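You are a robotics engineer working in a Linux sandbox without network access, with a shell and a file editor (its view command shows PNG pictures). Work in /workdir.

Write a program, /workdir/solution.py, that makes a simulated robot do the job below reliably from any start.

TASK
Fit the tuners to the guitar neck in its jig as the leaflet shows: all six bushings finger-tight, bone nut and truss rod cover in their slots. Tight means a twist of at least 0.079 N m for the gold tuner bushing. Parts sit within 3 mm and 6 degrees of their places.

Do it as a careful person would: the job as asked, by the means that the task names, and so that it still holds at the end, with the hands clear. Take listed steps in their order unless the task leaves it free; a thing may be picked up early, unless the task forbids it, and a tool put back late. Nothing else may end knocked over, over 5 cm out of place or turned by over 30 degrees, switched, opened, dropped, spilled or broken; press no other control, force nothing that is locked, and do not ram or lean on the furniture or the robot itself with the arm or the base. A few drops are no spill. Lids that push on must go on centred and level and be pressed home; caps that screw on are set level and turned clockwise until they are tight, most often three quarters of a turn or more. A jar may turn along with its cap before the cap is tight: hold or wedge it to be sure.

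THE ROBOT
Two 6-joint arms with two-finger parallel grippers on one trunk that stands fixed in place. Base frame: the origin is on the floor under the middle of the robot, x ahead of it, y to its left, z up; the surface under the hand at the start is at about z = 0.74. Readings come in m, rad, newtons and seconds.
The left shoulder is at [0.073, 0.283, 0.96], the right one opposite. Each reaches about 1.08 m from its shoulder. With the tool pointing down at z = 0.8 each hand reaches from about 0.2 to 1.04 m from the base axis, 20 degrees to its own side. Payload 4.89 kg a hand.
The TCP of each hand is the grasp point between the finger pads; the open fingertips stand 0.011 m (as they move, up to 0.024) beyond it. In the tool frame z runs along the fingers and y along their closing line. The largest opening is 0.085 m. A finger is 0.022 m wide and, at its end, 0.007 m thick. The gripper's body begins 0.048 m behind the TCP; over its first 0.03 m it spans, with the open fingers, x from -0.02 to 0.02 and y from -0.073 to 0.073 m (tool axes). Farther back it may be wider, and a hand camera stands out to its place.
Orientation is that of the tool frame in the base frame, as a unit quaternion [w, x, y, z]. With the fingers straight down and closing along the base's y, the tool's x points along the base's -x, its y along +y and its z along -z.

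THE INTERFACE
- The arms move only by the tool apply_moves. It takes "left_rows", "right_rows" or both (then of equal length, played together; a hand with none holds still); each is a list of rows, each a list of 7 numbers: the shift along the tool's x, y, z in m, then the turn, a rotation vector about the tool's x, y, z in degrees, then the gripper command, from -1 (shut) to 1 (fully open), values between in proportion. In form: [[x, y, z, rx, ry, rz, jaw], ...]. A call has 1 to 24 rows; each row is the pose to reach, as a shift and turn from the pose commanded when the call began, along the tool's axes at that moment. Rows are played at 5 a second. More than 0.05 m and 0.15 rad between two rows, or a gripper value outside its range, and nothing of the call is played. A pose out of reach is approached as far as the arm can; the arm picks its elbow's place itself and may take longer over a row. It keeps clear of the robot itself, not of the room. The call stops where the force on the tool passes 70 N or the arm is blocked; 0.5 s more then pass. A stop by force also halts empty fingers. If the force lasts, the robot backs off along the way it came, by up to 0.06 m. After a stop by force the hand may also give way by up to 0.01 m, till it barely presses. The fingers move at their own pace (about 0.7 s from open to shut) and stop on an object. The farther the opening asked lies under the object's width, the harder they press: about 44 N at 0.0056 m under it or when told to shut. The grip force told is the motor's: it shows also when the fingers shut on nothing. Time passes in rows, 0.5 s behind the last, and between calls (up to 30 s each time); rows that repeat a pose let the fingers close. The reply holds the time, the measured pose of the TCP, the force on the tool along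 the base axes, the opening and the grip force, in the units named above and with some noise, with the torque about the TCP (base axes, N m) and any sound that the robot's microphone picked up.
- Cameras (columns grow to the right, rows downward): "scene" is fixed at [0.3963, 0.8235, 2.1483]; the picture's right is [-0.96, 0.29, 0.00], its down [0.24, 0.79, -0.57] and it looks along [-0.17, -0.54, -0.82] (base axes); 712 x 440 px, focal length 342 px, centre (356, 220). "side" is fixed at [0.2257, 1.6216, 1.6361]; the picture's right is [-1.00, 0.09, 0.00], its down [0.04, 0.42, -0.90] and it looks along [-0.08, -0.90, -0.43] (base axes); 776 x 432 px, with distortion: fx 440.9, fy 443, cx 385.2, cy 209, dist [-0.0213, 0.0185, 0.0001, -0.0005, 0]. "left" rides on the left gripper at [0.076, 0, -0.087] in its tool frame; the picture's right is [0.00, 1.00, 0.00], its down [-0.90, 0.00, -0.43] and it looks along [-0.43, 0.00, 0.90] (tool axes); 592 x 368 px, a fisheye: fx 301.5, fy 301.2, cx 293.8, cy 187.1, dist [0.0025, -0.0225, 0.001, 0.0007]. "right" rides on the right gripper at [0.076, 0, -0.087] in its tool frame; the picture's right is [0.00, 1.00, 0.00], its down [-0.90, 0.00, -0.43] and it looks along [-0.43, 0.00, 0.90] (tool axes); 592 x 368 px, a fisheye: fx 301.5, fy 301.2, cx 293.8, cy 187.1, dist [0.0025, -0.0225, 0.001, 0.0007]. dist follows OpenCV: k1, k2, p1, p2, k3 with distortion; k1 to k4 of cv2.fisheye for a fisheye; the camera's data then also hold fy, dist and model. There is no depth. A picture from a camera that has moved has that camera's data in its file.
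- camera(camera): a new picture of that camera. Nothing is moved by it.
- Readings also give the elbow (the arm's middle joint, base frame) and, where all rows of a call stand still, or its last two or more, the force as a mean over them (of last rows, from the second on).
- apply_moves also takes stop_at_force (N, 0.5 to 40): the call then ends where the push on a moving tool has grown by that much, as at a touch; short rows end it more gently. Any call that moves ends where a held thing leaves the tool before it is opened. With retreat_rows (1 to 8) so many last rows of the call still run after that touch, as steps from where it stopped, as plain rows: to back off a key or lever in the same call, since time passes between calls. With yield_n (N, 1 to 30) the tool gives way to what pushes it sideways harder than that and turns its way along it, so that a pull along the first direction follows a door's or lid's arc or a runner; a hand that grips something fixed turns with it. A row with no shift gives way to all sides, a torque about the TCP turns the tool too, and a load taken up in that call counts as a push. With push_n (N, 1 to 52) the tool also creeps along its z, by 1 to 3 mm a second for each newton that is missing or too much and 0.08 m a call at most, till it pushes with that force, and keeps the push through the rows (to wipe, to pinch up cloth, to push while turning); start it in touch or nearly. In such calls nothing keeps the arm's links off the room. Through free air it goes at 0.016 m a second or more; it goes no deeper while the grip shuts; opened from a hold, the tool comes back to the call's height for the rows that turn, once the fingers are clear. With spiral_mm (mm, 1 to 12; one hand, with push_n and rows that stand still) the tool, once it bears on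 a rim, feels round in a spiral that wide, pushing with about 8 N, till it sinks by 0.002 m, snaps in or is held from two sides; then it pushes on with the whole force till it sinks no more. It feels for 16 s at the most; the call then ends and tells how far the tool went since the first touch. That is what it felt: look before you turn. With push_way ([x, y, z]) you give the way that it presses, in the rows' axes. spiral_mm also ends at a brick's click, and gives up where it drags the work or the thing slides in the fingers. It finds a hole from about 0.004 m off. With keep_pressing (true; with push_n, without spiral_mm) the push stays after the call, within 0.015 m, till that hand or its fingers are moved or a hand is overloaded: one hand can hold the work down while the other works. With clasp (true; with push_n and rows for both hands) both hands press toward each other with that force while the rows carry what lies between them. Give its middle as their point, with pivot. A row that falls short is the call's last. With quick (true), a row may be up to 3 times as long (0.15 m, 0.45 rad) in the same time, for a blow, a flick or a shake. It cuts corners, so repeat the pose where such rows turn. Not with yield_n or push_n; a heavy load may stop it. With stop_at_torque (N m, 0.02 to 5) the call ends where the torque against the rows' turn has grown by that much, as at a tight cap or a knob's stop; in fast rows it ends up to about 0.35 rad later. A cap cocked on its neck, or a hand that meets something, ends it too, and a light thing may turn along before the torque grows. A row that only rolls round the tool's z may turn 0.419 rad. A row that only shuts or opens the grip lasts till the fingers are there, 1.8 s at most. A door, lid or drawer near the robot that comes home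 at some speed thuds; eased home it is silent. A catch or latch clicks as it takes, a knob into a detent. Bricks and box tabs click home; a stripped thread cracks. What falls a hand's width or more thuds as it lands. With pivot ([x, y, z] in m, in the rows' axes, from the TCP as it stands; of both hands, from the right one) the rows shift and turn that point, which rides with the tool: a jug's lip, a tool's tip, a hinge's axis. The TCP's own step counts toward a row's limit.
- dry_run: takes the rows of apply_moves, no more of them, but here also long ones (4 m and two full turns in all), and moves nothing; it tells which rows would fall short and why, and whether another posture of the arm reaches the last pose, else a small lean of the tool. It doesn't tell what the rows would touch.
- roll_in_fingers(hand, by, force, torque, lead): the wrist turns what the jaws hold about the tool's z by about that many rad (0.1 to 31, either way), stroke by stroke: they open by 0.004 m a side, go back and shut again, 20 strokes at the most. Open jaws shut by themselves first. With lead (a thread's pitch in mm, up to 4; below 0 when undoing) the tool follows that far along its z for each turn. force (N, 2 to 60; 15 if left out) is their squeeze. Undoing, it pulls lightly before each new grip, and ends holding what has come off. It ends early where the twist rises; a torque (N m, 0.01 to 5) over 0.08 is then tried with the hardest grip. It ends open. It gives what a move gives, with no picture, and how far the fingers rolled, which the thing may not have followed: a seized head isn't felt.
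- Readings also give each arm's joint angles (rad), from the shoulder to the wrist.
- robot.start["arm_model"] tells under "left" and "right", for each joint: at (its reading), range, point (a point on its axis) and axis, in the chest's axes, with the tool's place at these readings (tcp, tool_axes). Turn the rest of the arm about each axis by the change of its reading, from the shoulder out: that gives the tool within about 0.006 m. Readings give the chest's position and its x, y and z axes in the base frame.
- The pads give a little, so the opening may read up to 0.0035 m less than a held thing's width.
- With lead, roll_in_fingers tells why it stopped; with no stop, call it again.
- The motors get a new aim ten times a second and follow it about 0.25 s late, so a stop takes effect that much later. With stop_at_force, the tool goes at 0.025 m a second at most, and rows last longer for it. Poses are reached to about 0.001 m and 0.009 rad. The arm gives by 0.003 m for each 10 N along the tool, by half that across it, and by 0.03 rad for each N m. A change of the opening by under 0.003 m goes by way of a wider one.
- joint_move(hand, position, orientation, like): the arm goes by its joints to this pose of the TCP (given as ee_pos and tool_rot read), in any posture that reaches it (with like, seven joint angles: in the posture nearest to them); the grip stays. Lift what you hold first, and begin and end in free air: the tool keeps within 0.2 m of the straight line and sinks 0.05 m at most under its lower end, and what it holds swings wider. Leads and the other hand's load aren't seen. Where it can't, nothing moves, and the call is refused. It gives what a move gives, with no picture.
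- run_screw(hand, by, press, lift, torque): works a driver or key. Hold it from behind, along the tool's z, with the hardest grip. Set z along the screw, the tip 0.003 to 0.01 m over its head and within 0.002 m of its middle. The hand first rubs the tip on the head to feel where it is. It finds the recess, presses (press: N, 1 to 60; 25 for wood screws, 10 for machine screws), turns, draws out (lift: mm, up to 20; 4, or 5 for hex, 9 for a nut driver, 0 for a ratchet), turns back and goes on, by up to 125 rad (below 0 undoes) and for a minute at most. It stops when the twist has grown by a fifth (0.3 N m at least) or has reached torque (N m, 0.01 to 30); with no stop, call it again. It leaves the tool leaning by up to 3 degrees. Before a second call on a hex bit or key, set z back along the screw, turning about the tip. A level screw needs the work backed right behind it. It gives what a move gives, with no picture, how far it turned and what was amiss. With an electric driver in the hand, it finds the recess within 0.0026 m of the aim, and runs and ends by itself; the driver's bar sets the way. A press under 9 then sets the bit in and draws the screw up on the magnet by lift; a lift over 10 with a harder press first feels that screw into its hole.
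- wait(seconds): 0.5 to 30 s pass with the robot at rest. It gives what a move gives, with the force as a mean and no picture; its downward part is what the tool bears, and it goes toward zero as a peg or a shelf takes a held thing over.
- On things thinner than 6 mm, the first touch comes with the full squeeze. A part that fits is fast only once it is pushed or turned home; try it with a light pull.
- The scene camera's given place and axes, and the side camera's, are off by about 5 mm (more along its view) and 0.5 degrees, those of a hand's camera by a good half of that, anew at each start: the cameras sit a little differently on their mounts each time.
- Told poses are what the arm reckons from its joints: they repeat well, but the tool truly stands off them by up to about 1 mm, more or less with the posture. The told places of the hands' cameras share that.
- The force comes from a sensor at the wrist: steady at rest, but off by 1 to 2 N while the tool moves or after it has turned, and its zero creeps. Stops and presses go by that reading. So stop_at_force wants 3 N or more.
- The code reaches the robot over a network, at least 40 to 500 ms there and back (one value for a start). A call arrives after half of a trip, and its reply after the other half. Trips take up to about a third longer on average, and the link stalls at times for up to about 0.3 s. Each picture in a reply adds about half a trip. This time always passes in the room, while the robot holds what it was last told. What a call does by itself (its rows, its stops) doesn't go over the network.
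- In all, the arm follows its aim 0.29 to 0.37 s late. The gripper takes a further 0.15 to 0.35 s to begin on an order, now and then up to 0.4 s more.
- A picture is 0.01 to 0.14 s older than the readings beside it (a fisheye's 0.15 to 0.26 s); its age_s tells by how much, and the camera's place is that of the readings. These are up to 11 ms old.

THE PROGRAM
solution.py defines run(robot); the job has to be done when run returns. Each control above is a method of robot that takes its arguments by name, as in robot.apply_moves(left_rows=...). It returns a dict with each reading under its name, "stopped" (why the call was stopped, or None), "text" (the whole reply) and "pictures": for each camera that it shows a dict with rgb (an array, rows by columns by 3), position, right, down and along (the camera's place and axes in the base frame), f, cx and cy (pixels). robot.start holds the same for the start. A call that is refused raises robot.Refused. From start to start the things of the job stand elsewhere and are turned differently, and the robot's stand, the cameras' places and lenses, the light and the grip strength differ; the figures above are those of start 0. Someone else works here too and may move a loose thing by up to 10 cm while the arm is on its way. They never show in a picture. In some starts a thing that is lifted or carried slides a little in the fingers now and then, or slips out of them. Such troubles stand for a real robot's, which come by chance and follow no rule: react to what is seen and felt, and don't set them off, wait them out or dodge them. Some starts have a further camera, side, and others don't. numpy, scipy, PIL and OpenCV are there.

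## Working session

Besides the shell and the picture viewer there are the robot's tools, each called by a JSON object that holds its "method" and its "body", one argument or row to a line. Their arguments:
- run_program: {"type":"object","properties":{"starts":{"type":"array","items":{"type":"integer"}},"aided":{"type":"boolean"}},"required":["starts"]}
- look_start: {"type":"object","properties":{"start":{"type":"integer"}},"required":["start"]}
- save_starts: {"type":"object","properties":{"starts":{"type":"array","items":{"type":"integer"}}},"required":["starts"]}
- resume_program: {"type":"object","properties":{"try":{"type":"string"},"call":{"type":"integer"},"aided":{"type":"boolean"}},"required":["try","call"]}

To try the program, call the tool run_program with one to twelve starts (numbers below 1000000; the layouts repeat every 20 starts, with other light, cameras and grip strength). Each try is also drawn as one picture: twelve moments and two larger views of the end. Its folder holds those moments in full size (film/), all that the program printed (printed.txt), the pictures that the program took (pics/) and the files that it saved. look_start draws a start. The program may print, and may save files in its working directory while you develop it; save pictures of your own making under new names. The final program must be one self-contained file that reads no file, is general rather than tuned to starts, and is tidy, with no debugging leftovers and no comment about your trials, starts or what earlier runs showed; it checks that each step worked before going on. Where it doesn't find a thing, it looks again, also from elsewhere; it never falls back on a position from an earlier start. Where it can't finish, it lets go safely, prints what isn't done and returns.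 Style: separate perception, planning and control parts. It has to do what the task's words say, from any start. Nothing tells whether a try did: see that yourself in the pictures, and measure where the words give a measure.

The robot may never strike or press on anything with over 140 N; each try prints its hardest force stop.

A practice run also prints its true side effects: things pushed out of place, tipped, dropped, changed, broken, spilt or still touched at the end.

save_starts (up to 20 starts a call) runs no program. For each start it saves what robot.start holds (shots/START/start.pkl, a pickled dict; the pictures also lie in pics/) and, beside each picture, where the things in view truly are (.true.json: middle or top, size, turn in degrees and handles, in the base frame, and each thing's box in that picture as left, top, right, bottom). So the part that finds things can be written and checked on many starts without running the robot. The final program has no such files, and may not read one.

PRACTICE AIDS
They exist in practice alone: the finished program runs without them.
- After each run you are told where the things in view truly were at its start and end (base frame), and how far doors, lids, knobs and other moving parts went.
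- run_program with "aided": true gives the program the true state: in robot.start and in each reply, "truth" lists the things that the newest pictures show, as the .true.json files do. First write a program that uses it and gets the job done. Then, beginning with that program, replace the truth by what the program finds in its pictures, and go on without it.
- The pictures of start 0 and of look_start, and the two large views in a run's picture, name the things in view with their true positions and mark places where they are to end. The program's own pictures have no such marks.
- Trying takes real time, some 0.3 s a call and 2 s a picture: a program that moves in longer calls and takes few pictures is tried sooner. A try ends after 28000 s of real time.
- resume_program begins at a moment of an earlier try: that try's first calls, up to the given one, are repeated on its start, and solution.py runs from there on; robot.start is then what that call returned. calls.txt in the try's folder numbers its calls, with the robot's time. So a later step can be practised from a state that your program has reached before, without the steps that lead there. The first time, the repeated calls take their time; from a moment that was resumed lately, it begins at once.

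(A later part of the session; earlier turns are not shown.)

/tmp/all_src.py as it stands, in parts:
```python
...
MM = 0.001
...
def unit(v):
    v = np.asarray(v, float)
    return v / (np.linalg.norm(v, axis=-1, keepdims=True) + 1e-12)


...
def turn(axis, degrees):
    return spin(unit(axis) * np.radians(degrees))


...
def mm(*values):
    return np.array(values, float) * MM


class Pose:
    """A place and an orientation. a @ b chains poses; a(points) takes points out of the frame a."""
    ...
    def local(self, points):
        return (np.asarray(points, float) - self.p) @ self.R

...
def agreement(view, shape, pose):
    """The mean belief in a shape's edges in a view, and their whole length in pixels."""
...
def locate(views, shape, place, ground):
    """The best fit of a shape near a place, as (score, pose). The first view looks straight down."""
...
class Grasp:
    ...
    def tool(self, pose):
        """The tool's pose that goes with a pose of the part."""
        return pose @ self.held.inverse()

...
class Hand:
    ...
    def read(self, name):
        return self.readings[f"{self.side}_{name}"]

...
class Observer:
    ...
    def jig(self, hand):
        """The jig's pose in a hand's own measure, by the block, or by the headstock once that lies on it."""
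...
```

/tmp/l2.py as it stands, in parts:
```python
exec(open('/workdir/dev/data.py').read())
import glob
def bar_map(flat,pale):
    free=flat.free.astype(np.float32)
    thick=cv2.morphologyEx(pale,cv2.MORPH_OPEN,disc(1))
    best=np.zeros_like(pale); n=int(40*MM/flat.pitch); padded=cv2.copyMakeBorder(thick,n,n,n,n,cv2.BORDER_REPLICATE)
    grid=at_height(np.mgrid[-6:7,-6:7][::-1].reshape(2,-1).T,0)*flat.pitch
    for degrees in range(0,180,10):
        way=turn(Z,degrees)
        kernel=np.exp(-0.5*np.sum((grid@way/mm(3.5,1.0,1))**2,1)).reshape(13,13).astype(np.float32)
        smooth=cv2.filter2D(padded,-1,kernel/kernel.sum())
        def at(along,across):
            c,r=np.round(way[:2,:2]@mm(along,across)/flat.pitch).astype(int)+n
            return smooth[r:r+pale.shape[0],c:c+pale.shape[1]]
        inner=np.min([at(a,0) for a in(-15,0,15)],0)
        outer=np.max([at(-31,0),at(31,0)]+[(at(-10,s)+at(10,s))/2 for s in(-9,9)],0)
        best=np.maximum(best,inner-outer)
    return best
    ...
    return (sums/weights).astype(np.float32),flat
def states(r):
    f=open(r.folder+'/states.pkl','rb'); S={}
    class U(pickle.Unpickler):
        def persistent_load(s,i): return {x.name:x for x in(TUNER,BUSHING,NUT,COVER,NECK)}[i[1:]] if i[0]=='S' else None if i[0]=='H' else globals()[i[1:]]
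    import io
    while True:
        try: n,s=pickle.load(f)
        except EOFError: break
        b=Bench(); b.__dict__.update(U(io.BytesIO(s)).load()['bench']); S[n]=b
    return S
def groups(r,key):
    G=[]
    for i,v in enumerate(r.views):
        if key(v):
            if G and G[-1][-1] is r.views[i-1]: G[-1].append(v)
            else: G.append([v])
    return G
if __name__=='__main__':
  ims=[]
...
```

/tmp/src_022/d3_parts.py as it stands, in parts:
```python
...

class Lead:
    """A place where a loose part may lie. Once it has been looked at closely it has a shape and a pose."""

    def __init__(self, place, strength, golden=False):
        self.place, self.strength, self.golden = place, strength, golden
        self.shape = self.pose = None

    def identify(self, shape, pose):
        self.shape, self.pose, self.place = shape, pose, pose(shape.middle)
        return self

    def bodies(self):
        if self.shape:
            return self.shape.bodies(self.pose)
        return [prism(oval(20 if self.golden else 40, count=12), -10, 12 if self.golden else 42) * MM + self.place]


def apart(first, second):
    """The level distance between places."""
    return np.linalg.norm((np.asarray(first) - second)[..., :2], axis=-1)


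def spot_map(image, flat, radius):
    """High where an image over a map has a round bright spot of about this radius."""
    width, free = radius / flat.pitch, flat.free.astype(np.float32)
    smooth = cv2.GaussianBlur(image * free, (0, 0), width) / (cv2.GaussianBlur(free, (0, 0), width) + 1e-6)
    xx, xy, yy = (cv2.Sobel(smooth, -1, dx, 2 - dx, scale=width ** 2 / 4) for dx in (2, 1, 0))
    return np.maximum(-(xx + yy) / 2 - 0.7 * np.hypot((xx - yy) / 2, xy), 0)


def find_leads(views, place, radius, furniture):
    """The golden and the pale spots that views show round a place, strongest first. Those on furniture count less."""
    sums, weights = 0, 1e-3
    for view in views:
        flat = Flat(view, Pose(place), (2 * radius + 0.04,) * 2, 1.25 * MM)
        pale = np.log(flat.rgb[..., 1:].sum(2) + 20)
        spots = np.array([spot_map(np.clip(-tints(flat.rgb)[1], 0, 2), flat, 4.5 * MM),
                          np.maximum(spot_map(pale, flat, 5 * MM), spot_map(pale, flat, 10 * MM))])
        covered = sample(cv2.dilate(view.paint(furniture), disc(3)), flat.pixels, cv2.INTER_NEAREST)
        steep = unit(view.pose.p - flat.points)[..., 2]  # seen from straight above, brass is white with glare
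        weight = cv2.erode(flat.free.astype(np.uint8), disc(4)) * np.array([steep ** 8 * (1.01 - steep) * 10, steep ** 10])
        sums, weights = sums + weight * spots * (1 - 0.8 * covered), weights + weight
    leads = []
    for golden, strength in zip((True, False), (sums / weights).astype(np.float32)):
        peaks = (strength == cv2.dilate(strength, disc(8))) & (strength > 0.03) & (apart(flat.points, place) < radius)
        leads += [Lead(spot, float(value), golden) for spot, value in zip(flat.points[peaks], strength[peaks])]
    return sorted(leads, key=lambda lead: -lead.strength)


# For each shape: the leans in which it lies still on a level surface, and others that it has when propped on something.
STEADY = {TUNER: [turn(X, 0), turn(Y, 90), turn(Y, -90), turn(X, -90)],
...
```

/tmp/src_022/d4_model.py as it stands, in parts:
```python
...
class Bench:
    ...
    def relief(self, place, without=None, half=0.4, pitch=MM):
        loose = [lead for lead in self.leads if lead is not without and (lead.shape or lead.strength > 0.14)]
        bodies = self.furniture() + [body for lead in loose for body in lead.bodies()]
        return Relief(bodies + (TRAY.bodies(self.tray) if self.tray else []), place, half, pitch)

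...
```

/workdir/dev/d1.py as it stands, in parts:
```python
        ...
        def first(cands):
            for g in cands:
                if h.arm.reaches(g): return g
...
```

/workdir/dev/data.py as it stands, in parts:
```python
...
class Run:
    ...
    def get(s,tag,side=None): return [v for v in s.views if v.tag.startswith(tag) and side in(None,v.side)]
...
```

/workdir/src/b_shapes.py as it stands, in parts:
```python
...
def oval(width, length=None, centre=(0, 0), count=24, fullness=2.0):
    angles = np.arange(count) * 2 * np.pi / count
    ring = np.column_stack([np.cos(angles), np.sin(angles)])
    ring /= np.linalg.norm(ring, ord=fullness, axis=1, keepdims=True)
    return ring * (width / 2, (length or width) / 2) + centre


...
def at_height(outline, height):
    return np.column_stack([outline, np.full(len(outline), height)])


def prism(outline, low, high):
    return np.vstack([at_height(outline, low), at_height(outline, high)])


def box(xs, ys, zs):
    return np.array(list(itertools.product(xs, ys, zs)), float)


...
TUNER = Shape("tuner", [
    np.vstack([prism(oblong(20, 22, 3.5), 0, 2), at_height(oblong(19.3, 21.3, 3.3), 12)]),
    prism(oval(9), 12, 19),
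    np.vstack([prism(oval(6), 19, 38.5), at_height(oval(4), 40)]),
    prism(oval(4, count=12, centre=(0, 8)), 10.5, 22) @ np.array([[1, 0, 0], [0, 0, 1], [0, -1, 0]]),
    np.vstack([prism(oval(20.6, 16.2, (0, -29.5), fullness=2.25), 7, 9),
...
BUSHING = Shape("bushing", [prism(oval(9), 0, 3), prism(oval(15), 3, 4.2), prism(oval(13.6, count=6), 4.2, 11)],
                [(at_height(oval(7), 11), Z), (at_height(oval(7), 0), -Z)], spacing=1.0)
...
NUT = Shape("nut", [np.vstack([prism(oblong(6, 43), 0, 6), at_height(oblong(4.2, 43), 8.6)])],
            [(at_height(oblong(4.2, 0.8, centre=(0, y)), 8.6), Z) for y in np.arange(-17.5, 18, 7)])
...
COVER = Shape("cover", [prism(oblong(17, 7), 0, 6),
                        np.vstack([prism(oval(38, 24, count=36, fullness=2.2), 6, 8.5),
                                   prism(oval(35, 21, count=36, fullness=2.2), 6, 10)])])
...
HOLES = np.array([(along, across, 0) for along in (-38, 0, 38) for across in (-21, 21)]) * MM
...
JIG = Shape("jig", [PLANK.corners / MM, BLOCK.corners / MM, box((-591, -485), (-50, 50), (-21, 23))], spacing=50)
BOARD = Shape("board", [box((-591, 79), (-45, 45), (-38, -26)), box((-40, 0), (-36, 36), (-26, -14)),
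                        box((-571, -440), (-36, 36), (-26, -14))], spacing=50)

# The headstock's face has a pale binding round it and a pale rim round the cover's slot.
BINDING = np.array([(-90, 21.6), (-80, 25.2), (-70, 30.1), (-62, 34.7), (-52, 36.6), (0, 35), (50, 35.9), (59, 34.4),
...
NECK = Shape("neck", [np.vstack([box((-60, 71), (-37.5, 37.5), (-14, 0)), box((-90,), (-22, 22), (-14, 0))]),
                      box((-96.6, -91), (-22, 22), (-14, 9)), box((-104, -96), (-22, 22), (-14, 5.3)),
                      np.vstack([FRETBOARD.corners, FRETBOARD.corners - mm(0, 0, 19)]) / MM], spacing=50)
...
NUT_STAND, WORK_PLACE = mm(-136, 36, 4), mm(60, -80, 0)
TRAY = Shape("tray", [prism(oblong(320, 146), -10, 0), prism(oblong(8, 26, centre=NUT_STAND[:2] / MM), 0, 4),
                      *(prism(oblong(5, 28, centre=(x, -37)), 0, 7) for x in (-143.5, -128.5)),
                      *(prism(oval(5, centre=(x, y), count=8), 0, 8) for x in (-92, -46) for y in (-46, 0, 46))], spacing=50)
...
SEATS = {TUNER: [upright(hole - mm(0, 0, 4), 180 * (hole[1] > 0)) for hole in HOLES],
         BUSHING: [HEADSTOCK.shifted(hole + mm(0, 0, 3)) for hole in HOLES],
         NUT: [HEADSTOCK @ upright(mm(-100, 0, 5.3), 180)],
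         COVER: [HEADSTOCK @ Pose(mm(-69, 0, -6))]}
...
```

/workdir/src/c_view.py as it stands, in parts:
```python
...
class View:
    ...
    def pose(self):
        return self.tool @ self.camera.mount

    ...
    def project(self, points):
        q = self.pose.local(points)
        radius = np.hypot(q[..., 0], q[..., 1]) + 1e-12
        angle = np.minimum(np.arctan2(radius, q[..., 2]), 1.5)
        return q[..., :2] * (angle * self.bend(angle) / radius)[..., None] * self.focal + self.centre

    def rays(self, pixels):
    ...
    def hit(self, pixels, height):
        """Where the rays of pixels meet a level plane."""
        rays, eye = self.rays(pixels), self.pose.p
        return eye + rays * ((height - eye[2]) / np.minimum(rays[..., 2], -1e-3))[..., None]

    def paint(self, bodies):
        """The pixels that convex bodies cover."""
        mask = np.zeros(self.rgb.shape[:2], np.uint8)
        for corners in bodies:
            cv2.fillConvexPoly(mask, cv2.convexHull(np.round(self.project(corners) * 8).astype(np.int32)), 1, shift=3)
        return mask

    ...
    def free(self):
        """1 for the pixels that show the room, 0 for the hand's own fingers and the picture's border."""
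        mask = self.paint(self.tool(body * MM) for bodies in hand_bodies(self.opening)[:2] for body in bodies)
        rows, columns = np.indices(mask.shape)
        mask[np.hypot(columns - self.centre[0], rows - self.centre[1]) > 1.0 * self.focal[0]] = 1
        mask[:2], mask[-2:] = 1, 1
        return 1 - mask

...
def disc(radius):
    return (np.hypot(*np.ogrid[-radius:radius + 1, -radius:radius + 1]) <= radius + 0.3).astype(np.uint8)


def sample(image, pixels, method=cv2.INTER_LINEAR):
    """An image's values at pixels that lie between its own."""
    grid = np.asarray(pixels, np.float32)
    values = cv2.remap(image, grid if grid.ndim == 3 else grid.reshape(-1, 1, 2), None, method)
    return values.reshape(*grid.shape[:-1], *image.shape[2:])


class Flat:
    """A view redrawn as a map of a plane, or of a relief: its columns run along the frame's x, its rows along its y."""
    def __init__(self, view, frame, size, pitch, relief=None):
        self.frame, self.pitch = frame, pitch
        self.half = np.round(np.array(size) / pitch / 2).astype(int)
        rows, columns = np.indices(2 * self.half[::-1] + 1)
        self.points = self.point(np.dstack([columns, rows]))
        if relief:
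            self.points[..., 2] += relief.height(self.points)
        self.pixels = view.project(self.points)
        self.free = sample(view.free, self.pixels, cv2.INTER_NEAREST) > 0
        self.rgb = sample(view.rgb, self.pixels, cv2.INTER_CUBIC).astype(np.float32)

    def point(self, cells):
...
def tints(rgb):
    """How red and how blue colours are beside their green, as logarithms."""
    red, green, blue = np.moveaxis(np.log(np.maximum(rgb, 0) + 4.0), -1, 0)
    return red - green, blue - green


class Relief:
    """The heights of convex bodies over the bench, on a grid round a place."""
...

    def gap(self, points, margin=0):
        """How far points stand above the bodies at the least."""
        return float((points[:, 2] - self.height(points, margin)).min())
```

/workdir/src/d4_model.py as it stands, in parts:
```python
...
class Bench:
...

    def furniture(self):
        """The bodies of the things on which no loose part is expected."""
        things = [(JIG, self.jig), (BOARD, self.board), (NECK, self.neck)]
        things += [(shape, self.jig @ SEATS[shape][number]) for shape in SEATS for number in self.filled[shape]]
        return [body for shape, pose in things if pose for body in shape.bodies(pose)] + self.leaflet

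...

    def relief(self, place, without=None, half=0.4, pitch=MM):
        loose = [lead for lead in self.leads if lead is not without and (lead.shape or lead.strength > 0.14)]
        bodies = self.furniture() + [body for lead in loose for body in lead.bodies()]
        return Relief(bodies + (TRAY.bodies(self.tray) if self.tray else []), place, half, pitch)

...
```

View /workdir/tmp/a.png

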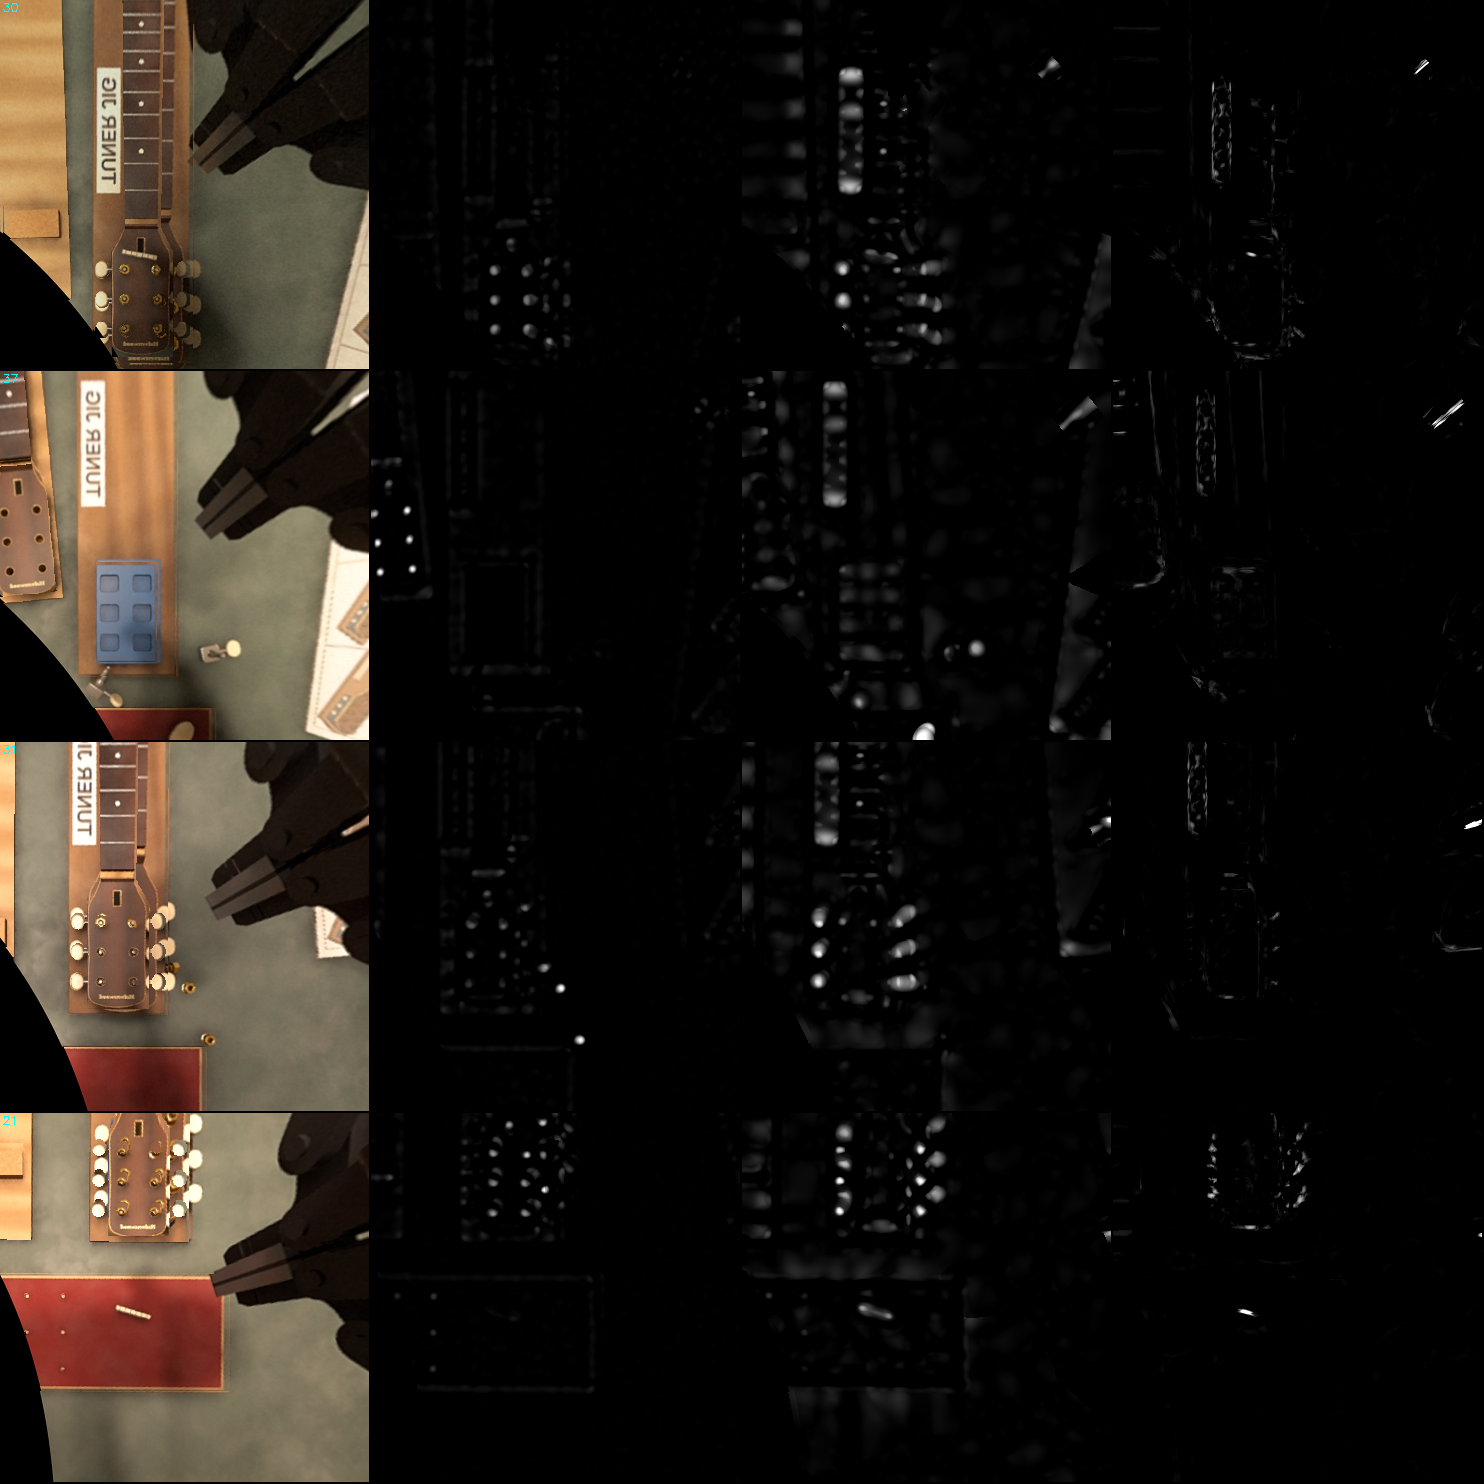

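```bash
cd /workdir && python - <<'E'
p='src/b_shapes.py'; s=open(p).read()
s=s.replace('''# The headstock's face has''','''LABEL, LOGO = box((-300, -135), (24, 59), (-21,)) * MM, box((53, 62), (-24, 24), (0,)) * MM  # on the jig, on the neck

# The headstock's face has''')
open(p,'w').write(s)

p='src/c_view.py'; s=open(p).read()
s=s.replace('''        self.pixels = view.project(self.points)
        self.free = sample(view.free, self.pixels, cv2.INTER_NEAREST) > 0
''','''        self.pixels = view.project(self.points)
        self.free = sample(view.free, self.pixels, cv2.INTER_NEAREST) > 0
        self.rays = unit(view.pose.p - self.points)
''')
s=s.replace('''    def gap(self, points, margin=0):''','''    def hides(self, points, rays):
        """Which points lie behind a body for an eye that is along the rays from them."""
        steps = (points + rays * length for length in mm(4, 10, 18, 28, 40, 55))
        return np.any([step[..., 2] < self.height(step) for step in steps], axis=0)

    def gap(self, points, margin=0):''')
open(p,'w').write(s)

p='src/d3_parts.py'; s=open(p).read()
a=s.index("class Lead:"); b=s.index("def apart(")
s=s[:a]+'''GOLDEN, ROUND, LONG = (BUSHING,), (TUNER, COVER), (NUT,)  # the parts that a kind of spot in a picture may be


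class Lead:
    """A place where a loose part of some kind may lie. Once it has been looked at closely it has a shape and a pose."""

    def __init__(self, place, strength, kind):
        self.place, self.strength, self.kind = place, strength, kind
        self.shape = self.pose = None

    def identify(self, shape, pose):
        self.shape, self.pose, self.place, self.kind = shape, pose, pose(shape.middle), (shape,)
        return self

    def bodies(self):
        if self.shape:
            return self.shape.bodies(self.pose)
        width, height = {GOLDEN: (20, 12), LONG: (44, 6)}.get(self.kind, (40, 42))
        return [prism(oval(width, count=12), -10, height) * MM + self.place]


'''+s[b:]
a=s.index("def find_leads("); b=s.index("# For each shape: the leans")
s=s[:a]+'''def bar_map(image, flat):
    """High where an image over a map has a bright bar as long and as wide as the nut."""
    rim, (rows, columns) = int(40 * MM / flat.pitch), image.shape
    thick = np.pad(cv2.morphologyEx(image, cv2.MORPH_OPEN, disc(1)), rim, mode="edge")
    cells, bars = np.dstack(np.mgrid[-6:7, -6:7][::-1]) * flat.pitch, []
    for degrees in range(0, 180, 10):
        way = turn(Z, degrees)[:2, :2]
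        kernel = np.exp(-0.5 * np.sum((cells @ way / mm(3.5, 1)) ** 2, -1)).astype(np.float32)
        smooth = cv2.filter2D(thick, -1, kernel / kernel.sum())

        def at(along, across):
            column, row = np.round(way @ mm(along, across) / flat.pitch).astype(int) + rim
            return smooth[row:row + rows, column:column + columns]

        around = [at(-31, 0), at(31, 0), *((at(-10, side) + at(10, side)) / 2 for side in (-9, 9))]
        bars.append(np.min([at(-15, 0), at(0, 0), at(15, 0)], axis=0) - np.max(around, axis=0))
    return np.maximum(np.max(bars, axis=0), 0) * cv2.erode(flat.free.astype(np.uint8), disc(9))


def find_leads(views, place, radius, ground, clutter):
    """The spots that views show on the ground round a place, strongest first. Those on clutter count less."""
    sums, weights = 0, 1e-3
    for view in views:
        flat = Flat(view, Pose([*place[:2], 7 * MM]), (2 * radius + 0.06,) * 2, 1.25 * MM, ground)
        light = np.log(np.maximum(flat.rgb[..., 1:].sum(2), 0) + 20)
        spots = np.array([spot_map(np.clip(-tints(flat.rgb)[1], 0, 2), flat, 4.5 * MM),
                          np.maximum(spot_map(light, flat, 5 * MM), spot_map(light, flat, 10 * MM)),
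                          0.3 * bar_map(light, flat)])
        covered = sample(cv2.dilate(view.paint(clutter), disc(3)), flat.pixels, cv2.INTER_NEAREST)
        shown = cv2.erode(flat.free.astype(np.uint8), disc(4)) * ~ground.hides(flat.points, flat.rays)
        steep = flat.rays[..., 2]  # seen from straight above, brass is white with glare
        weight = shown * np.array([steep ** 8 * (1.01 - steep) * 10, steep ** 10, steep ** 10])
        sums, weights = sums + weight * spots * (1 - 0.8 * covered), weights + weight
    leads = []
    for kind, strength in zip((GOLDEN, ROUND, LONG), (sums / weights).astype(np.float32)):
        peaks = (strength == cv2.dilate(strength, disc(8))) & (strength > 0.03) & (apart(flat.points, place) < radius)
        leads += [Lead(spot, float(value), kind) for spot, value in zip(flat.points[peaks], strength[peaks])]
    return sorted(leads, key=lambda lead: -lead.strength)


'''+s[b:]
open(p,'w').write(s)

p='src/d4_model.py'; s=open(p).read()
a=s.index("    def furniture(self):"); b=s.index("    def relief(self, place")
s=s[:a]+'''    def fitted(self):
        """The parts that are in their seats, as (shape, pose)."""
        return [(shape, self.jig @ SEATS[shape][number]) for shape in SEATS for number in self.filled[shape]]

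    def furniture(self):
        """The bodies of the things on which a loose part may lie."""
        things = [(JIG, self.jig), (BOARD, self.board), (NECK, self.neck), (TRAY, self.tray), *self.fitted()]
        return [body for shape, pose in things if pose for body in shape.bodies(pose)]

    def clutter(self):
        """The bodies of the things that look like loose parts from afar."""
        bodies = [body for shape, pose in self.fitted() for body in shape.bodies(pose)]
        if self.neck:
            bodies += [self.neck(LOGO), *(self.neck(at_height(oval(12), 0) * MM + hole) for hole in HOLES)]
        return bodies + [self.jig(LABEL)] + self.leaflet

    def ground(self, place, half=0.15):
        return Relief(self.furniture(), place, half)

'''+s[b:]
open(p,'w').write(s)
E
sed -i 's/^def bar_map/def bar_map_old/' /tmp/l2.py
python - <<'E'
s=open('/tmp/l2.py').read()
a=s.index('def states(r):'); b=s.index("if __name__")
open('/workdir/dev/data.py','a').write(s[a:b])
E
cat > /tmp/l3.py <<'E'
exec(open('/workdir/dev/data.py').read())
import glob
KIND={'tuner':ROUND,'bushing':GOLDEN,'nut':LONG,'cover':ROUND}; NM={ROUND:'r',GOLDEN:'g',LONG:'L'}
def show(tag,vs,b,place,radius):
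    t=time.time(); L=find_leads(vs,place,radius,b.ground(place,radius+0.1),b.clutter()); t=time.time()-t
    T={(x['name'],tuple(x['centre'])):x for v in vs for x in v.truth if x['name'].split()[-1] in KIND}
    fitted=[p(s.middle) for s,p in b.fitted()]
    loose=[x for x in T.values() if apart(x['centre'],place)<radius-0.01 and not any(np.linalg.norm(x['centre']-m)<0.008 for m in fitted)]
    out=[]
    for k in (GOLDEN,ROUND,LONG):
        true=[max([l.strength for l in L if l.kind==k and apart(l.place,x['centre'])<(0.035 if 'tuner'==x['name'].split()[-1] else 0.012)],default=0) for x in loose if KIND[x['name'].split()[-1]]==k]
        false=[l for l in L if l.kind==k and not any(apart(l.place,x['centre'])<0.035 for x in loose)][:3]
        out.append('%s true %s false %s'%(NM[k],' '.join('%.2f'%x for x in sorted(true)[:2]) or '-',' '.join('%.2f(%d,%d)'%(l.strength,*(b.jig.local(l.place)[:2]/MM)) for l in false)))
    print(tag,'%.1fs'%t,' | '.join(out))
for f in sorted(glob.glob('runs/022_*')):
    if f[-2:] in('28','39'): continue
    r=Run(f); S=states(r); first=S[sorted(S)[1]]
    vs=r.views[1:7]
    for v in vs: v.camera=[u for u in r.views if u.side==v.side][-1].camera
    show(f[-2:]+' survey',vs,first,first.tray(WORK_PLACE),0.42)
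    if f[-2:]=='20': continue
    for g in groups(r,lambda v:v.tag.endswith('look_round'))[:2]+groups(r,lambda v:v.tag.endswith('find/sweep'))[:1]:
        b=S[max(k for k in S if k<=g[0].d['call'])]
        if len(g)==2: show(f[-2:]+' round %d'%g[0].d['call'],g,b,g[0].hit(g[0].centre+[0,10],0.76),0.2)
        else: show(f[-2:]+' sweep %d'%g[0].d['call'],g,b,b.tray(WORK_PLACE),0.42)
E
python /tmp/l3.py
```

```text
20 survey 3.6s g true 0.16 0.17 false 0.09(84,127) 0.08(-55,170) 0.07(423,252) | r true 0.19 0.20 false 0.15(-180,174) 0.13(-240,176) 0.13(-94,154) | L true 0.30 false 0.09(-93,169) 0.08(-197,176) 0.07(-226,181)
21 survey 3.6s g true 0.18 0.19 false 0.10(74,221) 0.10(-67,179) 0.09(74,141) | r true 0.13 0.17 false 0.14(-102,164) 0.13(-190,184) 0.11(-249,182) | L true 0.29 false 0.13(-102,182) 0.07(211,252) 0.07(245,249)
21 round 198 0.3s g true - false 0.05(-504,-34) 0.04(-540,9) 0.04(-491,-21) | r true - false 0.09(-254,180) 0.08(-308,179) 0.07(-410,167) | L true - false 0.07(-445,177) 0.05(-225,142) 0.04(-450,138)
21 round 545 0.3s g true - false 0.08(32,-35) 0.06(-2,-64) 0.06(148,94) | r true - false 0.08(24,38) 0.07(147,139) 0.06(4,-49) | L true 0.32 false 0.10(-8,-54) 0.08(30,-56) 0.06(-35,-35)
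21 sweep 638 3.6s g true 0.04 0.05 false 0.09(77,216) 0.07(76,140) 0.06(-62,12) | r true 0.11 0.12 false 0.15(239,183) 0.14(220,184) 0.13(-156,-6) | L true 0.19 false 0.13(-67,-9) 0.08(-57,19) 0.08(245,247)
22 survey 3.5s g true 0.12 0.14 false 0.08(-140,154) 0.08(-2,110) 0.07(-153,154) | r true 0.19 0.19 false 0.15(-265,156) 0.11(-8,185) 0.11(166,194) | L true 0.29 false 0.07(-177,173) 0.05(-8,250) 0.05(182,254)
24 survey 3.5s g true 0.16 0.17 false 0.11(-2,181) 0.08(-156,141) 0.07(-142,141) | r true 0.20 0.21 false 0.14(-267,139) 0.09(-54,31) 0.08(166,177) | L true 0.31 false 0.08(242,251) 0.07(217,252) 0.05(178,252)
24 round 467 0.3s g true - false 0.07(169,180) 0.07(170,195) 0.07(148,100) | r true 0.17 false 0.15(220,189) 0.14(236,187) 0.12(164,195) | L true - false 0.06(209,251) 0.04(179,251) 0.04(239,251)
24 round 521 0.3s g true 0.00 0.00 false 0.12(29,-87) 0.10(67,-41) 0.06(193,97) | r true 0.24 0.26 false 0.18(103,-198) 0.12(-30,-56) 0.10(54,-84) | L true 0.00 false 0.12(104,-216) 0.08(-29,11) 0.07(40,-57)
24 sweep 600 3.6s g true 0.00 0.00 false 0.10(-2,181) 0.10(52,-48) 0.06(424,249) | r true 0.13 0.20 false 0.20(-23,-63) 0.20(-89,-82) 0.17(-198,-115) | L true 0.00 false 0.08(214,252) 0.08(241,251) 0.06(100,-218)
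26 survey 3.6s g true 0.14 0.18 false 0.09(-130,139) 0.07(-118,139) 0.07(23,177) | r true 0.16 0.20 false 0.15(-243,138) 0.08(-54,31) 0.08(-53,-31) | L true 0.21 false 0.07(243,249) 0.05(204,251) 0.05(173,251)
26 round 194 0.3s g true 0.23 false 0.04(264,-101) | r true 0.20 false 0.05(419,-81) 0.04(210,-105) 0.03(260,-106) | L true - false 
26 round 460 0.3s g true - false 0.07(-60,0) 0.06(-23,-48) 0.06(41,-26) | r true - false 0.17(-188,0) 0.11(-38,-58) 0.10(-106,-37) | L true 0.17 false 0.05(-44,95) 0.04(4,-58)
26 sweep 493 3.5s g true - false 0.08(-61,0) 0.07(22,176) 0.07(426,253) | r true 0.27 false 0.16(-187,0) 0.16(-247,-1) 0.15(239,187) | L true 0.19 false 0.07(243,250) 0.06(211,252) 0.05(230,187)
29 survey 3.5s g true 0.18 0.19 false 0.09(40,165) 0.09(-100,130) 0.08(40,88) | r true 0.14 0.21 false 0.14(-226,133) 0.13(188,327) 0.10(166,178) | L true 0.30 false 0.07(242,251) 0.07(-139,111) 0.05(-4,251)
29 round 88 0.3s g true 0.24 false 0.05(-74,106) 0.05(0,105) 0.05(-36,106) | r true 0.26 false 0.11(125,-135) 0.08(-44,-57) 0.08(-52,32) | L true - false 0.09(-44,-57) 0.08(-6,96) 0.06(8,97)
30 survey 3.6s g true 0.12 0.17 false 0.11(3,171) 0.10(-151,141) 0.10(1,95) | r true 0.17 0.21 false 0.16(-263,143) 0.11(-41,328) 0.11(172,332) | L true 0.32 false 0.07(242,251) 0.06(-176,157) 0.05(49,16)
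30 round 160 0.3s g true 0.08 0.19 false 0.33(147,-22) 0.08(151,98) 0.08(196,99) | r true 0.20 false 0.13(166,193) 0.11(150,-14) 0.05(167,223) | L true 0.34 false 0.07(290,282) 0.06(278,-27) 0.05(248,250)
30 round 199 0.3s g true 0.18 0.19 false 0.11(4,174) 0.10(3,99) 0.08(-29,98) | r true 0.26 false 0.15(54,31) 0.13(-4,172) 0.11(69,53) | L true 0.26 false 0.09(-4,90) 0.07(-54,53) 0.07(67,56)
30 sweep 519 3.5s g true - false 0.11(4,173) 0.07(1,96) 0.06(80,-53) | r true 0.28 false 0.20(-101,-13) 0.14(239,187) 0.13(-187,3) | L true 0.17 false 0.12(-99,0) 0.08(244,252) 0.07(216,253)
31 survey 3.7s g true 0.17 0.18 false 0.09(73,214) 0.07(-70,177) 0.07(73,137) | r true 0.14 0.22 false 0.13(-193,175) 0.12(-105,159) 0.12(-253,174) | L true 0.31 false 0.09(-104,180) 0.08(241,250) 0.08(213,251)
31 round 113 0.4s g true 0.05 0.28 false 0.07(-46,57) 0.06(-8,57) 0.06(-23,57) | r true 0.20 false 0.10(-47,50) 0.09(21,31) 0.08(53,32) | L true - false 0.07(-52,-13) 0.05(-68,-23) 0.05(20,7)
31 round 427 0.4s g true 0.28 0.28 false 0.09(-72,3) 0.08(-98,-15) 0.06(-98,17) | r true - false 0.16(-185,1) 0.11(-46,-55) 0.10(-48,51) | L true - false 0.07(-46,-55) 0.05(-96,-6) 0.05(-80,-22)
31 sweep 229 3.6s g true 0.15 0.17 false 0.07(73,214) 0.06(425,253) 0.06(-70,175) | r true 0.19 0.34 false 0.15(-105,159) 0.12(-193,175) 0.11(-253,174) | L true 0.30 false 0.08(244,248) 0.07(218,251) 0.06(45,-42)
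36 survey 3.6s g true 0.15 0.16 false 0.08(73,199) 0.06(71,123) 0.06(425,255) | r true 0.14 0.17 false 0.12(-198,167) 0.11(-256,168) 0.10(-110,149) | L true 0.30 false 0.12(-109,167) 0.07(240,250) 0.06(214,252)
36 round 134 0.3s g true - false 0.06(12,-50) 0.04(121,-101) 0.03(125,-152) | r true 0.17 false 0.12(128,-157) 0.09(-40,-22) 0.08(-53,33) | L true - false 0.04(-54,19)
37 survey 3.6s g true 0.14 0.18 false 0.09(-166,139) 0.07(-195,117) 0.06(428,249) | r true 0.17 0.20 false 0.12(192,326) 0.08(-54,-31) 0.08(51,-30) | L true 0.30 false 0.06(208,250) 0.05(50,15) 0.04(164,251)
37 round 64 0.3s g true - false 0.06(-126,113) 0.06(-54,106) 0.05(-90,110) | r true 0.07 0.18 false 0.10(-53,31) 0.07(50,-1) 0.07(53,31) | L true - false 0.05(-46,96) 0.05(-59,94) 0.05(-51,14)
37 round 143 0.3s g true 0.13 0.26 false 0.03(263,-107) 0.03(128,-106) | r true 0.21 0.21 false 0.04(235,-109) 0.04(88,-89) 0.03(275,-59) | L true - false 
37 sweep 252 3.5s g true 0.14 0.21 false 0.09(-164,140) 0.07(428,251) 0.06(-152,137) | r true 0.12 0.32 false 0.12(194,324) 0.08(-53,18) 0.08(42,-58) | L true 0.31 false 0.06(214,250) 0.06(203,250) 0.05(-8,250)
```

```bash
cd /workdir && cat > /tmp/n5.py <<'E'
exec(open('/workdir/dev/data.py').read())
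import glob
rows=[]; ims=[]; seen=set()
def feats(vs,pose):
    m,l=np.array([agreement(v,NUT,pose) for v in vs]).T
    # slots
    dips=[]
    for v in vs:
        if unit(pose.local(v.pose.p))[2]>0.4:
            ys=np.arange(-21,21.1,3.5).clip(-20,20); P=pose(np.stack(np.broadcast_arrays(np.array([-1,0,1.])[:,None],ys[None],8.6),-1)*MM); px=v.project(P)
            if sample(v.free,px,cv2.INTER_NEAREST).all():
                g=np.log(sample(v.rgb[...,1].astype(np.float32),px).mean(0)+10); dips.append(np.median((g[:-1:2]+g[2::2])/2-g[1::2]))
    inner,outer=[],[]
    for view in vs:
        mask=view.paint(NUT.bodies(pose)); inner.append(view.rgb[(mask&view.free)>0]); outer.append(view.rgb[(cv2.dilate(mask,disc(7))&view.free)>cv2.dilate(mask,disc(2))])
    i,o=(np.median(np.vstack(c),axis=0) for c in(inner,outer))
    return np.average(m,weights=l),max(dips,default=np.nan),*tints(i),i[1]/o[1]
for f in sorted(glob.glob('runs/022_*')):
    if f[-2:] in('28','39','20','36'): continue
    r=Run(f); S=states(r)
    for g in groups(r,lambda v:v.tag.endswith('/find')):
      for k in range(0,len(g)-2,3):
        vs=g[k:k+3]; b=S[max(k for k in S if k<=vs[0].d['call'])]
        place=vs[1].hit(vs[1].project(vs[1].pose.p+vs[1].tool.R@turn(Y,-8)@Z*0.16),0.76); vs=sorted(vs,key=lambda v:-unit(v.pose.p-place)[2])
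        if np.ptp([apart(v.pose.p,place) for v in vs])>0.15: continue
        gr=b.ground(place); L=[l for l in find_leads(vs,place,0.06,gr,b.clutter()) if l.kind==LONG and l.strength>0.045][:2]
        nut=[t for v in vs for t in v.truth if 'bone' in t['name']]
        if nut and apart(nut[0]['centre'],place)<0.05 and not any(apart(l.place,nut[0]['centre'])<0.012 for l in L): print('MISSED',f[-2:],vs[0].d['call'],nut[0]['centre'])
        for l in L:
            key=(f,*np.round(l.place[:2]/0.012),bool(nut) and tuple(nut[0]['centre']))
            if key in seen: continue
            seen.add(key)
            sc,pose=locate(vs,NUT,l.place,gr)
            if not pose: continue
            d=np.linalg.norm(pose(NUT.middle)-nut[0]['centre'])/MM if nut else 99
            F=feats(vs,pose); ok=d<5
            if ok or F[0]>0.36: print(f[-2:],vs[0].d['call'],'TRUE ' if ok else 'false','s %.2f sc %3.0f agr %.2f dip %.2f tint %.2f %.2f ratio %.2f'%(l.strength,sc,*F),'tilt %.0f'%pose.tilt,(nut[0]['tilt'],round(d,1)) if ok else np.round(b.jig.local(pose.p)/MM))
E
python /tmp/n5.py
```

```text
21 141 false s 0.05 sc  36 agr 0.39 dip nan tint 0.43 -0.53 ratio 1.53 tilt 114 [204. 253. -33.]
21 147 TRUE  s 0.23 sc 286 agr 0.55 dip 0.41 tint 0.26 -0.29 ratio 3.83 tilt 0 (0, np.float64(1.5))
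21 153 false s 0.05 sc  73 agr 0.40 dip nan tint 0.60 -0.28 ratio 1.20 tilt 180 [122. 159. -15.]
21 514 TRUE  s 0.06 sc 279 agr 0.66 dip nan tint 0.29 -0.32 ratio 3.43 tilt 180 (0, np.float64(0.8))
21 533 TRUE  s 0.33 sc 317 agr 0.72 dip nan tint 0.30 -0.32 ratio 3.63 tilt 180 (0, np.float64(1.5))
21 578 TRUE  s 0.13 sc 274 agr 0.54 dip 0.43 tint 0.25 -0.31 ratio 1.84 tilt 0 (0, np.float64(1.6))
21 578 TRUE  s 0.12 sc 273 agr 0.54 dip 0.43 tint 0.25 -0.31 ratio 1.84 tilt 0 (0, np.float64(1.6))
21 629 false s 0.08 sc  42 agr 0.37 dip nan tint 0.47 -0.42 ratio 0.70 tilt 178 [  9. -52.  18.]
21 653 false s 0.05 sc  89 agr 0.47 dip nan tint 0.26 -0.37 ratio 1.29 tilt 124 [272. 183. -22.]
21 704 false s 0.11 sc  97 agr 0.46 dip nan tint 0.20 -0.23 ratio 2.01 tilt 118 [-274.   51.  -17.]
22 41 false s 0.05 sc  57 agr 0.47 dip nan tint 0.18 -0.03 ratio 0.34 tilt 170 [ 60.  17. -11.]
22 47 false s 0.07 sc  91 agr 0.44 dip nan tint 0.63 -0.50 ratio 1.39 tilt 170 [262. 121. -15.]
22 81 false s 0.05 sc  88 agr 0.57 dip nan tint 0.19 -0.19 ratio 0.43 tilt 104 [ 40. -33. -15.]
22 151 false s 0.08 sc  68 agr 0.43 dip nan tint 1.01 -0.37 ratio 0.32 tilt 110 [145. 198. -22.]
22 383 TRUE  s 0.20 sc 260 agr 0.74 dip nan tint 0.29 -0.34 ratio 2.36 tilt 164 (0, np.float64(1.4))
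22 439 false s 0.05 sc 121 agr 0.49 dip nan tint 0.29 -0.37 ratio 1.25 tilt 91 [242. 213. -19.]
22 467 false s 0.05 sc  42 agr 0.36 dip 0.01 tint 0.37 -0.36 ratio 1.58 tilt 86 [116. -24. -22.]
24 73 false s 0.06 sc  35 agr 0.37 dip nan tint 0.43 -0.35 ratio 0.81 tilt 103 [133.  58. -24.]
24 141 false s 0.06 sc  81 agr 0.45 dip nan tint 0.37 -0.39 ratio 1.04 tilt 97 [-73. -53. -21.]
24 410 false s 0.08 sc 104 agr 0.43 dip nan tint 1.00 -0.34 ratio 0.33 tilt 90 [159. 207. -21.]
24 434 TRUE  s 0.22 sc 264 agr 0.63 dip nan tint 0.24 -0.31 ratio 3.64 tilt 180 (0, np.float64(1.1))
24 463 false s 0.08 sc  51 agr 0.44 dip nan tint 0.14 -0.28 ratio 1.56 tilt 96 [228. 215. -26.]
MISSED 24 473 [0.699, -0.006, 0.805]
24 473 TRUE  s 0.16 sc 327 agr 0.59 dip 0.45 tint 0.22 -0.33 ratio 1.95 tilt 0 (0, np.float64(0.3))
24 473 false s 0.06 sc  96 agr 0.41 dip 0.13 tint 0.40 -0.40 ratio 0.46 tilt 15 [-94.  -0.  32.]
24 501 false s 0.05 sc  39 agr 0.46 dip nan tint 0.30 -0.44 ratio 1.44 tilt 68 [-172.   95.  -27.]
24 527 false s 0.07 sc  63 agr 0.40 dip nan tint 0.12 -0.28 ratio 0.62 tilt 90 [245. 219. -29.]
24 547 false s 0.10 sc  60 agr 0.40 dip nan tint 0.37 -0.67 ratio 0.67 tilt 168 [-140.  -26.   41.]
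MISSED 24 591 [0.691, 0.261, 0.8]
24 635 false s 0.05 sc  65 agr 0.41 dip nan tint 0.58 -0.37 ratio 1.17 tilt 172 [262. 190. -16.]
24 651 false s 0.06 sc  70 agr 0.37 dip 0.03 tint 0.39 -0.60 ratio 1.41 tilt 0 [133.  26. -23.]
26 95 false s 0.06 sc 120 agr 0.44 dip nan tint 1.05 -0.34 ratio 0.26 tilt 90 [151. 206. -21.]
26 266 TRUE  s 0.18 sc 226 agr 0.52 dip 0.21 tint 0.28 -0.31 ratio 3.48 tilt 0 (0, np.float64(0.8))
26 266 false s 0.05 sc 108 agr 0.52 dip nan tint 1.03 -0.27 ratio 0.30 tilt 110 [146. 197. -24.]
26 399 false s 0.05 sc  29 agr 0.38 dip nan tint 0.36 -0.51 ratio 1.92 tilt 123 [-68. 174. -22.]
26 421 false s 0.05 sc  62 agr 0.40 dip 0.03 tint 0.32 -0.39 ratio 1.31 tilt 80 [261. 186. -20.]
MISSED 26 447 [0.7, -0.006, 0.805]
26 447 TRUE  s 0.20 sc 252 agr 0.52 dip 0.29 tint 0.26 -0.35 ratio 1.69 tilt 0 (0, np.float64(0.9))
26 466 false s 0.07 sc  71 agr 0.38 dip 0.00 tint 0.35 -0.27 ratio 0.82 tilt 90 [-148.    2.   36.]
26 466 false s 0.05 sc  37 agr 0.39 dip nan tint 0.36 -0.50 ratio 1.19 tilt 105 [-139.  101.  -24.]
26 541 false s 0.11 sc 111 agr 0.49 dip 0.02 tint 1.16 -0.35 ratio 0.22 tilt 88 [161. 198. -24.]
26 565 false s 0.05 sc  63 agr 0.43 dip 0.02 tint 0.21 -0.27 ratio 0.95 tilt 120 [-250.  -78.  -29.]
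29 41 TRUE  s 0.28 sc 265 agr 0.64 dip nan tint 0.26 -0.30 ratio 4.23 tilt 180 (0, np.float64(0.8))
29 47 false s 0.11 sc 137 agr 0.47 dip nan tint 0.27 -0.36 ratio 1.44 tilt 180 [263.  97. -15.]
29 47 false s 0.08 sc 185 agr 0.54 dip nan tint 0.30 -0.34 ratio 1.50 tilt 180 [263. 106. -15.]
29 205 false s 0.06 sc 153 agr 0.59 dip nan tint 0.42 -0.27 ratio 1.26 tilt 178 [ 187. -108.  -17.]
29 205 false s 0.05 sc 114 agr 0.43 dip 0.00 tint 0.11 -0.22 ratio 0.82 tilt 90 [ 147. -118.  -30.]
30 41 false s 0.06 sc 144 agr 0.47 dip nan tint 0.17 -0.41 ratio 1.70 tilt 180 [264. 107. -15.]
30 101 false s 0.17 sc  92 agr 0.44 dip nan tint 0.50 -0.34 ratio 1.00 tilt 173 [266. -54. -15.]
30 148 false s 0.06 sc  99 agr 0.47 dip nan tint 0.59 -0.25 ratio 1.21 tilt 162 [267. 187. -16.]
30 166 TRUE  s 0.26 sc 313 agr 0.57 dip 0.45 tint 0.18 -0.29 ratio 4.20 tilt 0 (0, np.float64(0.8))
30 166 false s 0.06 sc 106 agr 0.43 dip nan tint 0.49 -0.33 ratio 1.31 tilt 180 [264. 193. -15.]
30 195 false s 0.06 sc  98 agr 0.60 dip nan tint 0.17 -0.21 ratio 0.75 tilt 111 [146. 267. -29.]
30 195 TRUE  s 0.05 sc 256 agr 0.60 dip 0.49 tint 0.27 -0.35 ratio 2.70 tilt 0 (0, np.float64(0.8))
30 205 false s 0.05 sc 150 agr 0.53 dip nan tint 0.99 -0.26 ratio 0.33 tilt 101 [147. 205. -22.]
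30 211 false s 0.13 sc  43 agr 0.41 dip nan tint 0.34 -0.42 ratio 1.02 tilt 99 [ 57. -53. -20.]
30 211 false s 0.06 sc  47 agr 0.40 dip nan tint 0.35 -0.41 ratio 0.98 tilt 97 [ 57. -53. -19.]
30 373 false s 0.07 sc  85 agr 0.57 dip nan tint 0.16 -0.19 ratio 0.56 tilt 112 [121. 270. -33.]
30 473 TRUE  s 0.28 sc 316 agr 0.58 dip 0.45 tint 0.25 -0.33 ratio 3.30 tilt 0 (0, np.float64(0.8))
30 534 false s 0.06 sc  70 agr 0.42 dip nan tint 0.41 -0.50 ratio 1.60 tilt 176 [244. 208. -18.]
30 534 false s 0.05 sc 107 agr 0.49 dip nan tint 0.19 -0.33 ratio 1.11 tilt 124 [271. 187. -21.]
30 544 false s 0.06 sc 127 agr 0.49 dip nan tint 0.36 -0.48 ratio 1.48 tilt 170 [263. 189. -15.]
30 570 false s 0.10 sc  46 agr 0.41 dip nan tint 0.41 -0.39 ratio 0.57 tilt 122 [-297.  -14.   33.]
30 601 false s 0.05 sc  93 agr 0.46 dip nan tint 0.18 -0.34 ratio 1.26 tilt 122 [270.  93. -21.]
30 627 false s 0.06 sc  60 agr 0.40 dip nan tint 0.16 -0.37 ratio 1.43 tilt 93 [239. 216. -19.]
30 666 false s 0.07 sc 150 agr 0.52 dip nan tint 0.96 -0.27 ratio 0.35 tilt 94 [167. 206. -23.]
30 672 false s 0.05 sc  43 agr 0.39 dip nan tint 0.31 -0.46 ratio 1.28 tilt 116 [188. 252. -32.]
31 95 false s 0.07 sc 121 agr 0.46 dip nan tint 1.05 -0.22 ratio 0.33 tilt 90 [146. 206. -21.]
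31 244 false s 0.06 sc  94 agr 0.47 dip nan tint 0.11 -0.19 ratio 0.83 tilt 91 [206. 218. -27.]
31 358 false s 0.06 sc  56 agr 0.42 dip 0.03 tint 0.40 -0.22 ratio 0.87 tilt 109 [33. 67. 13.]
31 380 false s 0.05 sc  98 agr 0.45 dip nan tint 0.71 -0.24 ratio 1.24 tilt 168 [266. 167. -16.]
31 458 false s 0.17 sc  83 agr 0.41 dip nan tint 0.43 -0.49 ratio 0.66 tilt 167 [ 16. -40.  14.]
31 519 false s 0.05 sc  82 agr 0.46 dip nan tint 0.23 -0.17 ratio 0.91 tilt 90 [230. 268. -31.]
31 541 TRUE  s 0.25 sc 287 agr 0.67 dip nan tint 0.29 -0.28 ratio 3.58 tilt 180 (0, np.float64(0.4))
31 541 false s 0.05 sc  74 agr 0.43 dip nan tint 0.45 -0.36 ratio 1.36 tilt 170 [263. 190. -15.]
31 570 TRUE  s 0.19 sc 232 agr 0.51 dip 0.43 tint 0.27 -0.30 ratio 1.37 tilt 0 (0, np.float64(0.9))
31 570 TRUE  s 0.14 sc 231 agr 0.51 dip 0.43 tint 0.26 -0.30 ratio 1.37 tilt 0 (0, np.float64(0.9))
31 587 false s 0.11 sc  26 agr 0.36 dip nan tint 0.30 -0.25 ratio 0.90 tilt 168 [-192.  -56.   -7.]
31 601 TRUE  s 0.28 sc 409 agr 0.83 dip nan tint 0.27 -0.27 ratio 3.65 tilt 180 (0, np.float64(0.4))
31 623 TRUE  s 0.34 sc 342 agr 0.78 dip nan tint 0.23 -0.25 ratio 4.84 tilt 106 (90, np.float64(1.2))
31 656 false s 0.06 sc  67 agr 0.42 dip nan tint 0.40 -0.40 ratio 1.07 tilt 146 [-197.  -25.   36.]
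31 656 false s 0.05 sc  46 agr 0.38 dip 0.00 tint 0.37 -0.23 ratio 0.93 tilt 106 [-246.    3.   36.]
31 671 TRUE  s 0.33 sc 343 agr 0.79 dip nan tint 0.22 -0.24 ratio 4.70 tilt 109 (90, np.float64(1.0))
37 47 false s 0.09 sc 109 agr 0.43 dip -0.01 tint 0.39 -0.42 ratio 2.09 tilt 90 [ 70.   1. -18.]
37 199 false s 0.05 sc  52 agr 0.46 dip 0.01 tint 0.34 -0.47 ratio 0.33 tilt 10 [ 30. -63. -29.]
37 221 false s 0.07 sc  62 agr 0.40 dip nan tint 0.10 -0.26 ratio 0.95 tilt 87 [120.  28. -28.]
37 221 false s 0.07 sc 149 agr 0.47 dip -0.00 tint 0.38 -0.41 ratio 2.10 tilt 90 [ 70.   2. -18.]
37 237 false s 0.05 sc  47 agr 0.36 dip nan tint 0.33 -0.32 ratio 1.59 tilt 180 [122.  32. -15.]
37 273 TRUE  s 0.25 sc 234 agr 0.51 dip 0.37 tint 0.22 -0.30 ratio 4.08 tilt 0 (0, np.float64(0.4))
37 273 false s 0.06 sc 164 agr 0.48 dip nan tint 0.24 -0.35 ratio 1.33 tilt 90 [242. 213. -20.]
37 331 false s 0.06 sc 106 agr 0.42 dip nan tint 0.24 -0.33 ratio 1.39 tilt 90 [242. 213. -20.]
37 375 false s 0.07 sc  55 agr 0.37 dip nan tint 0.30 -0.26 ratio 1.62 tilt 180 [122.  30. -15.]
37 516 false s 0.08 sc 111 agr 0.49 dip nan tint 1.00 -0.32 ratio 0.30 tilt 94 [162. 205. -23.]
37 516 false s 0.06 sc 149 agr 0.53 dip nan tint 0.99 -0.33 ratio 0.30 tilt 94 [146. 205. -23.]
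37 659 TRUE  s 0.05 sc 255 agr 0.63 dip nan tint 0.24 -0.30 ratio 4.15 tilt 180 (0, np.float64(0.5))
37 686 false s 0.06 sc  39 agr 0.39 dip 0.01 tint 0.88 -0.27 ratio 0.50 tilt 88 [125. -84. -26.]
```

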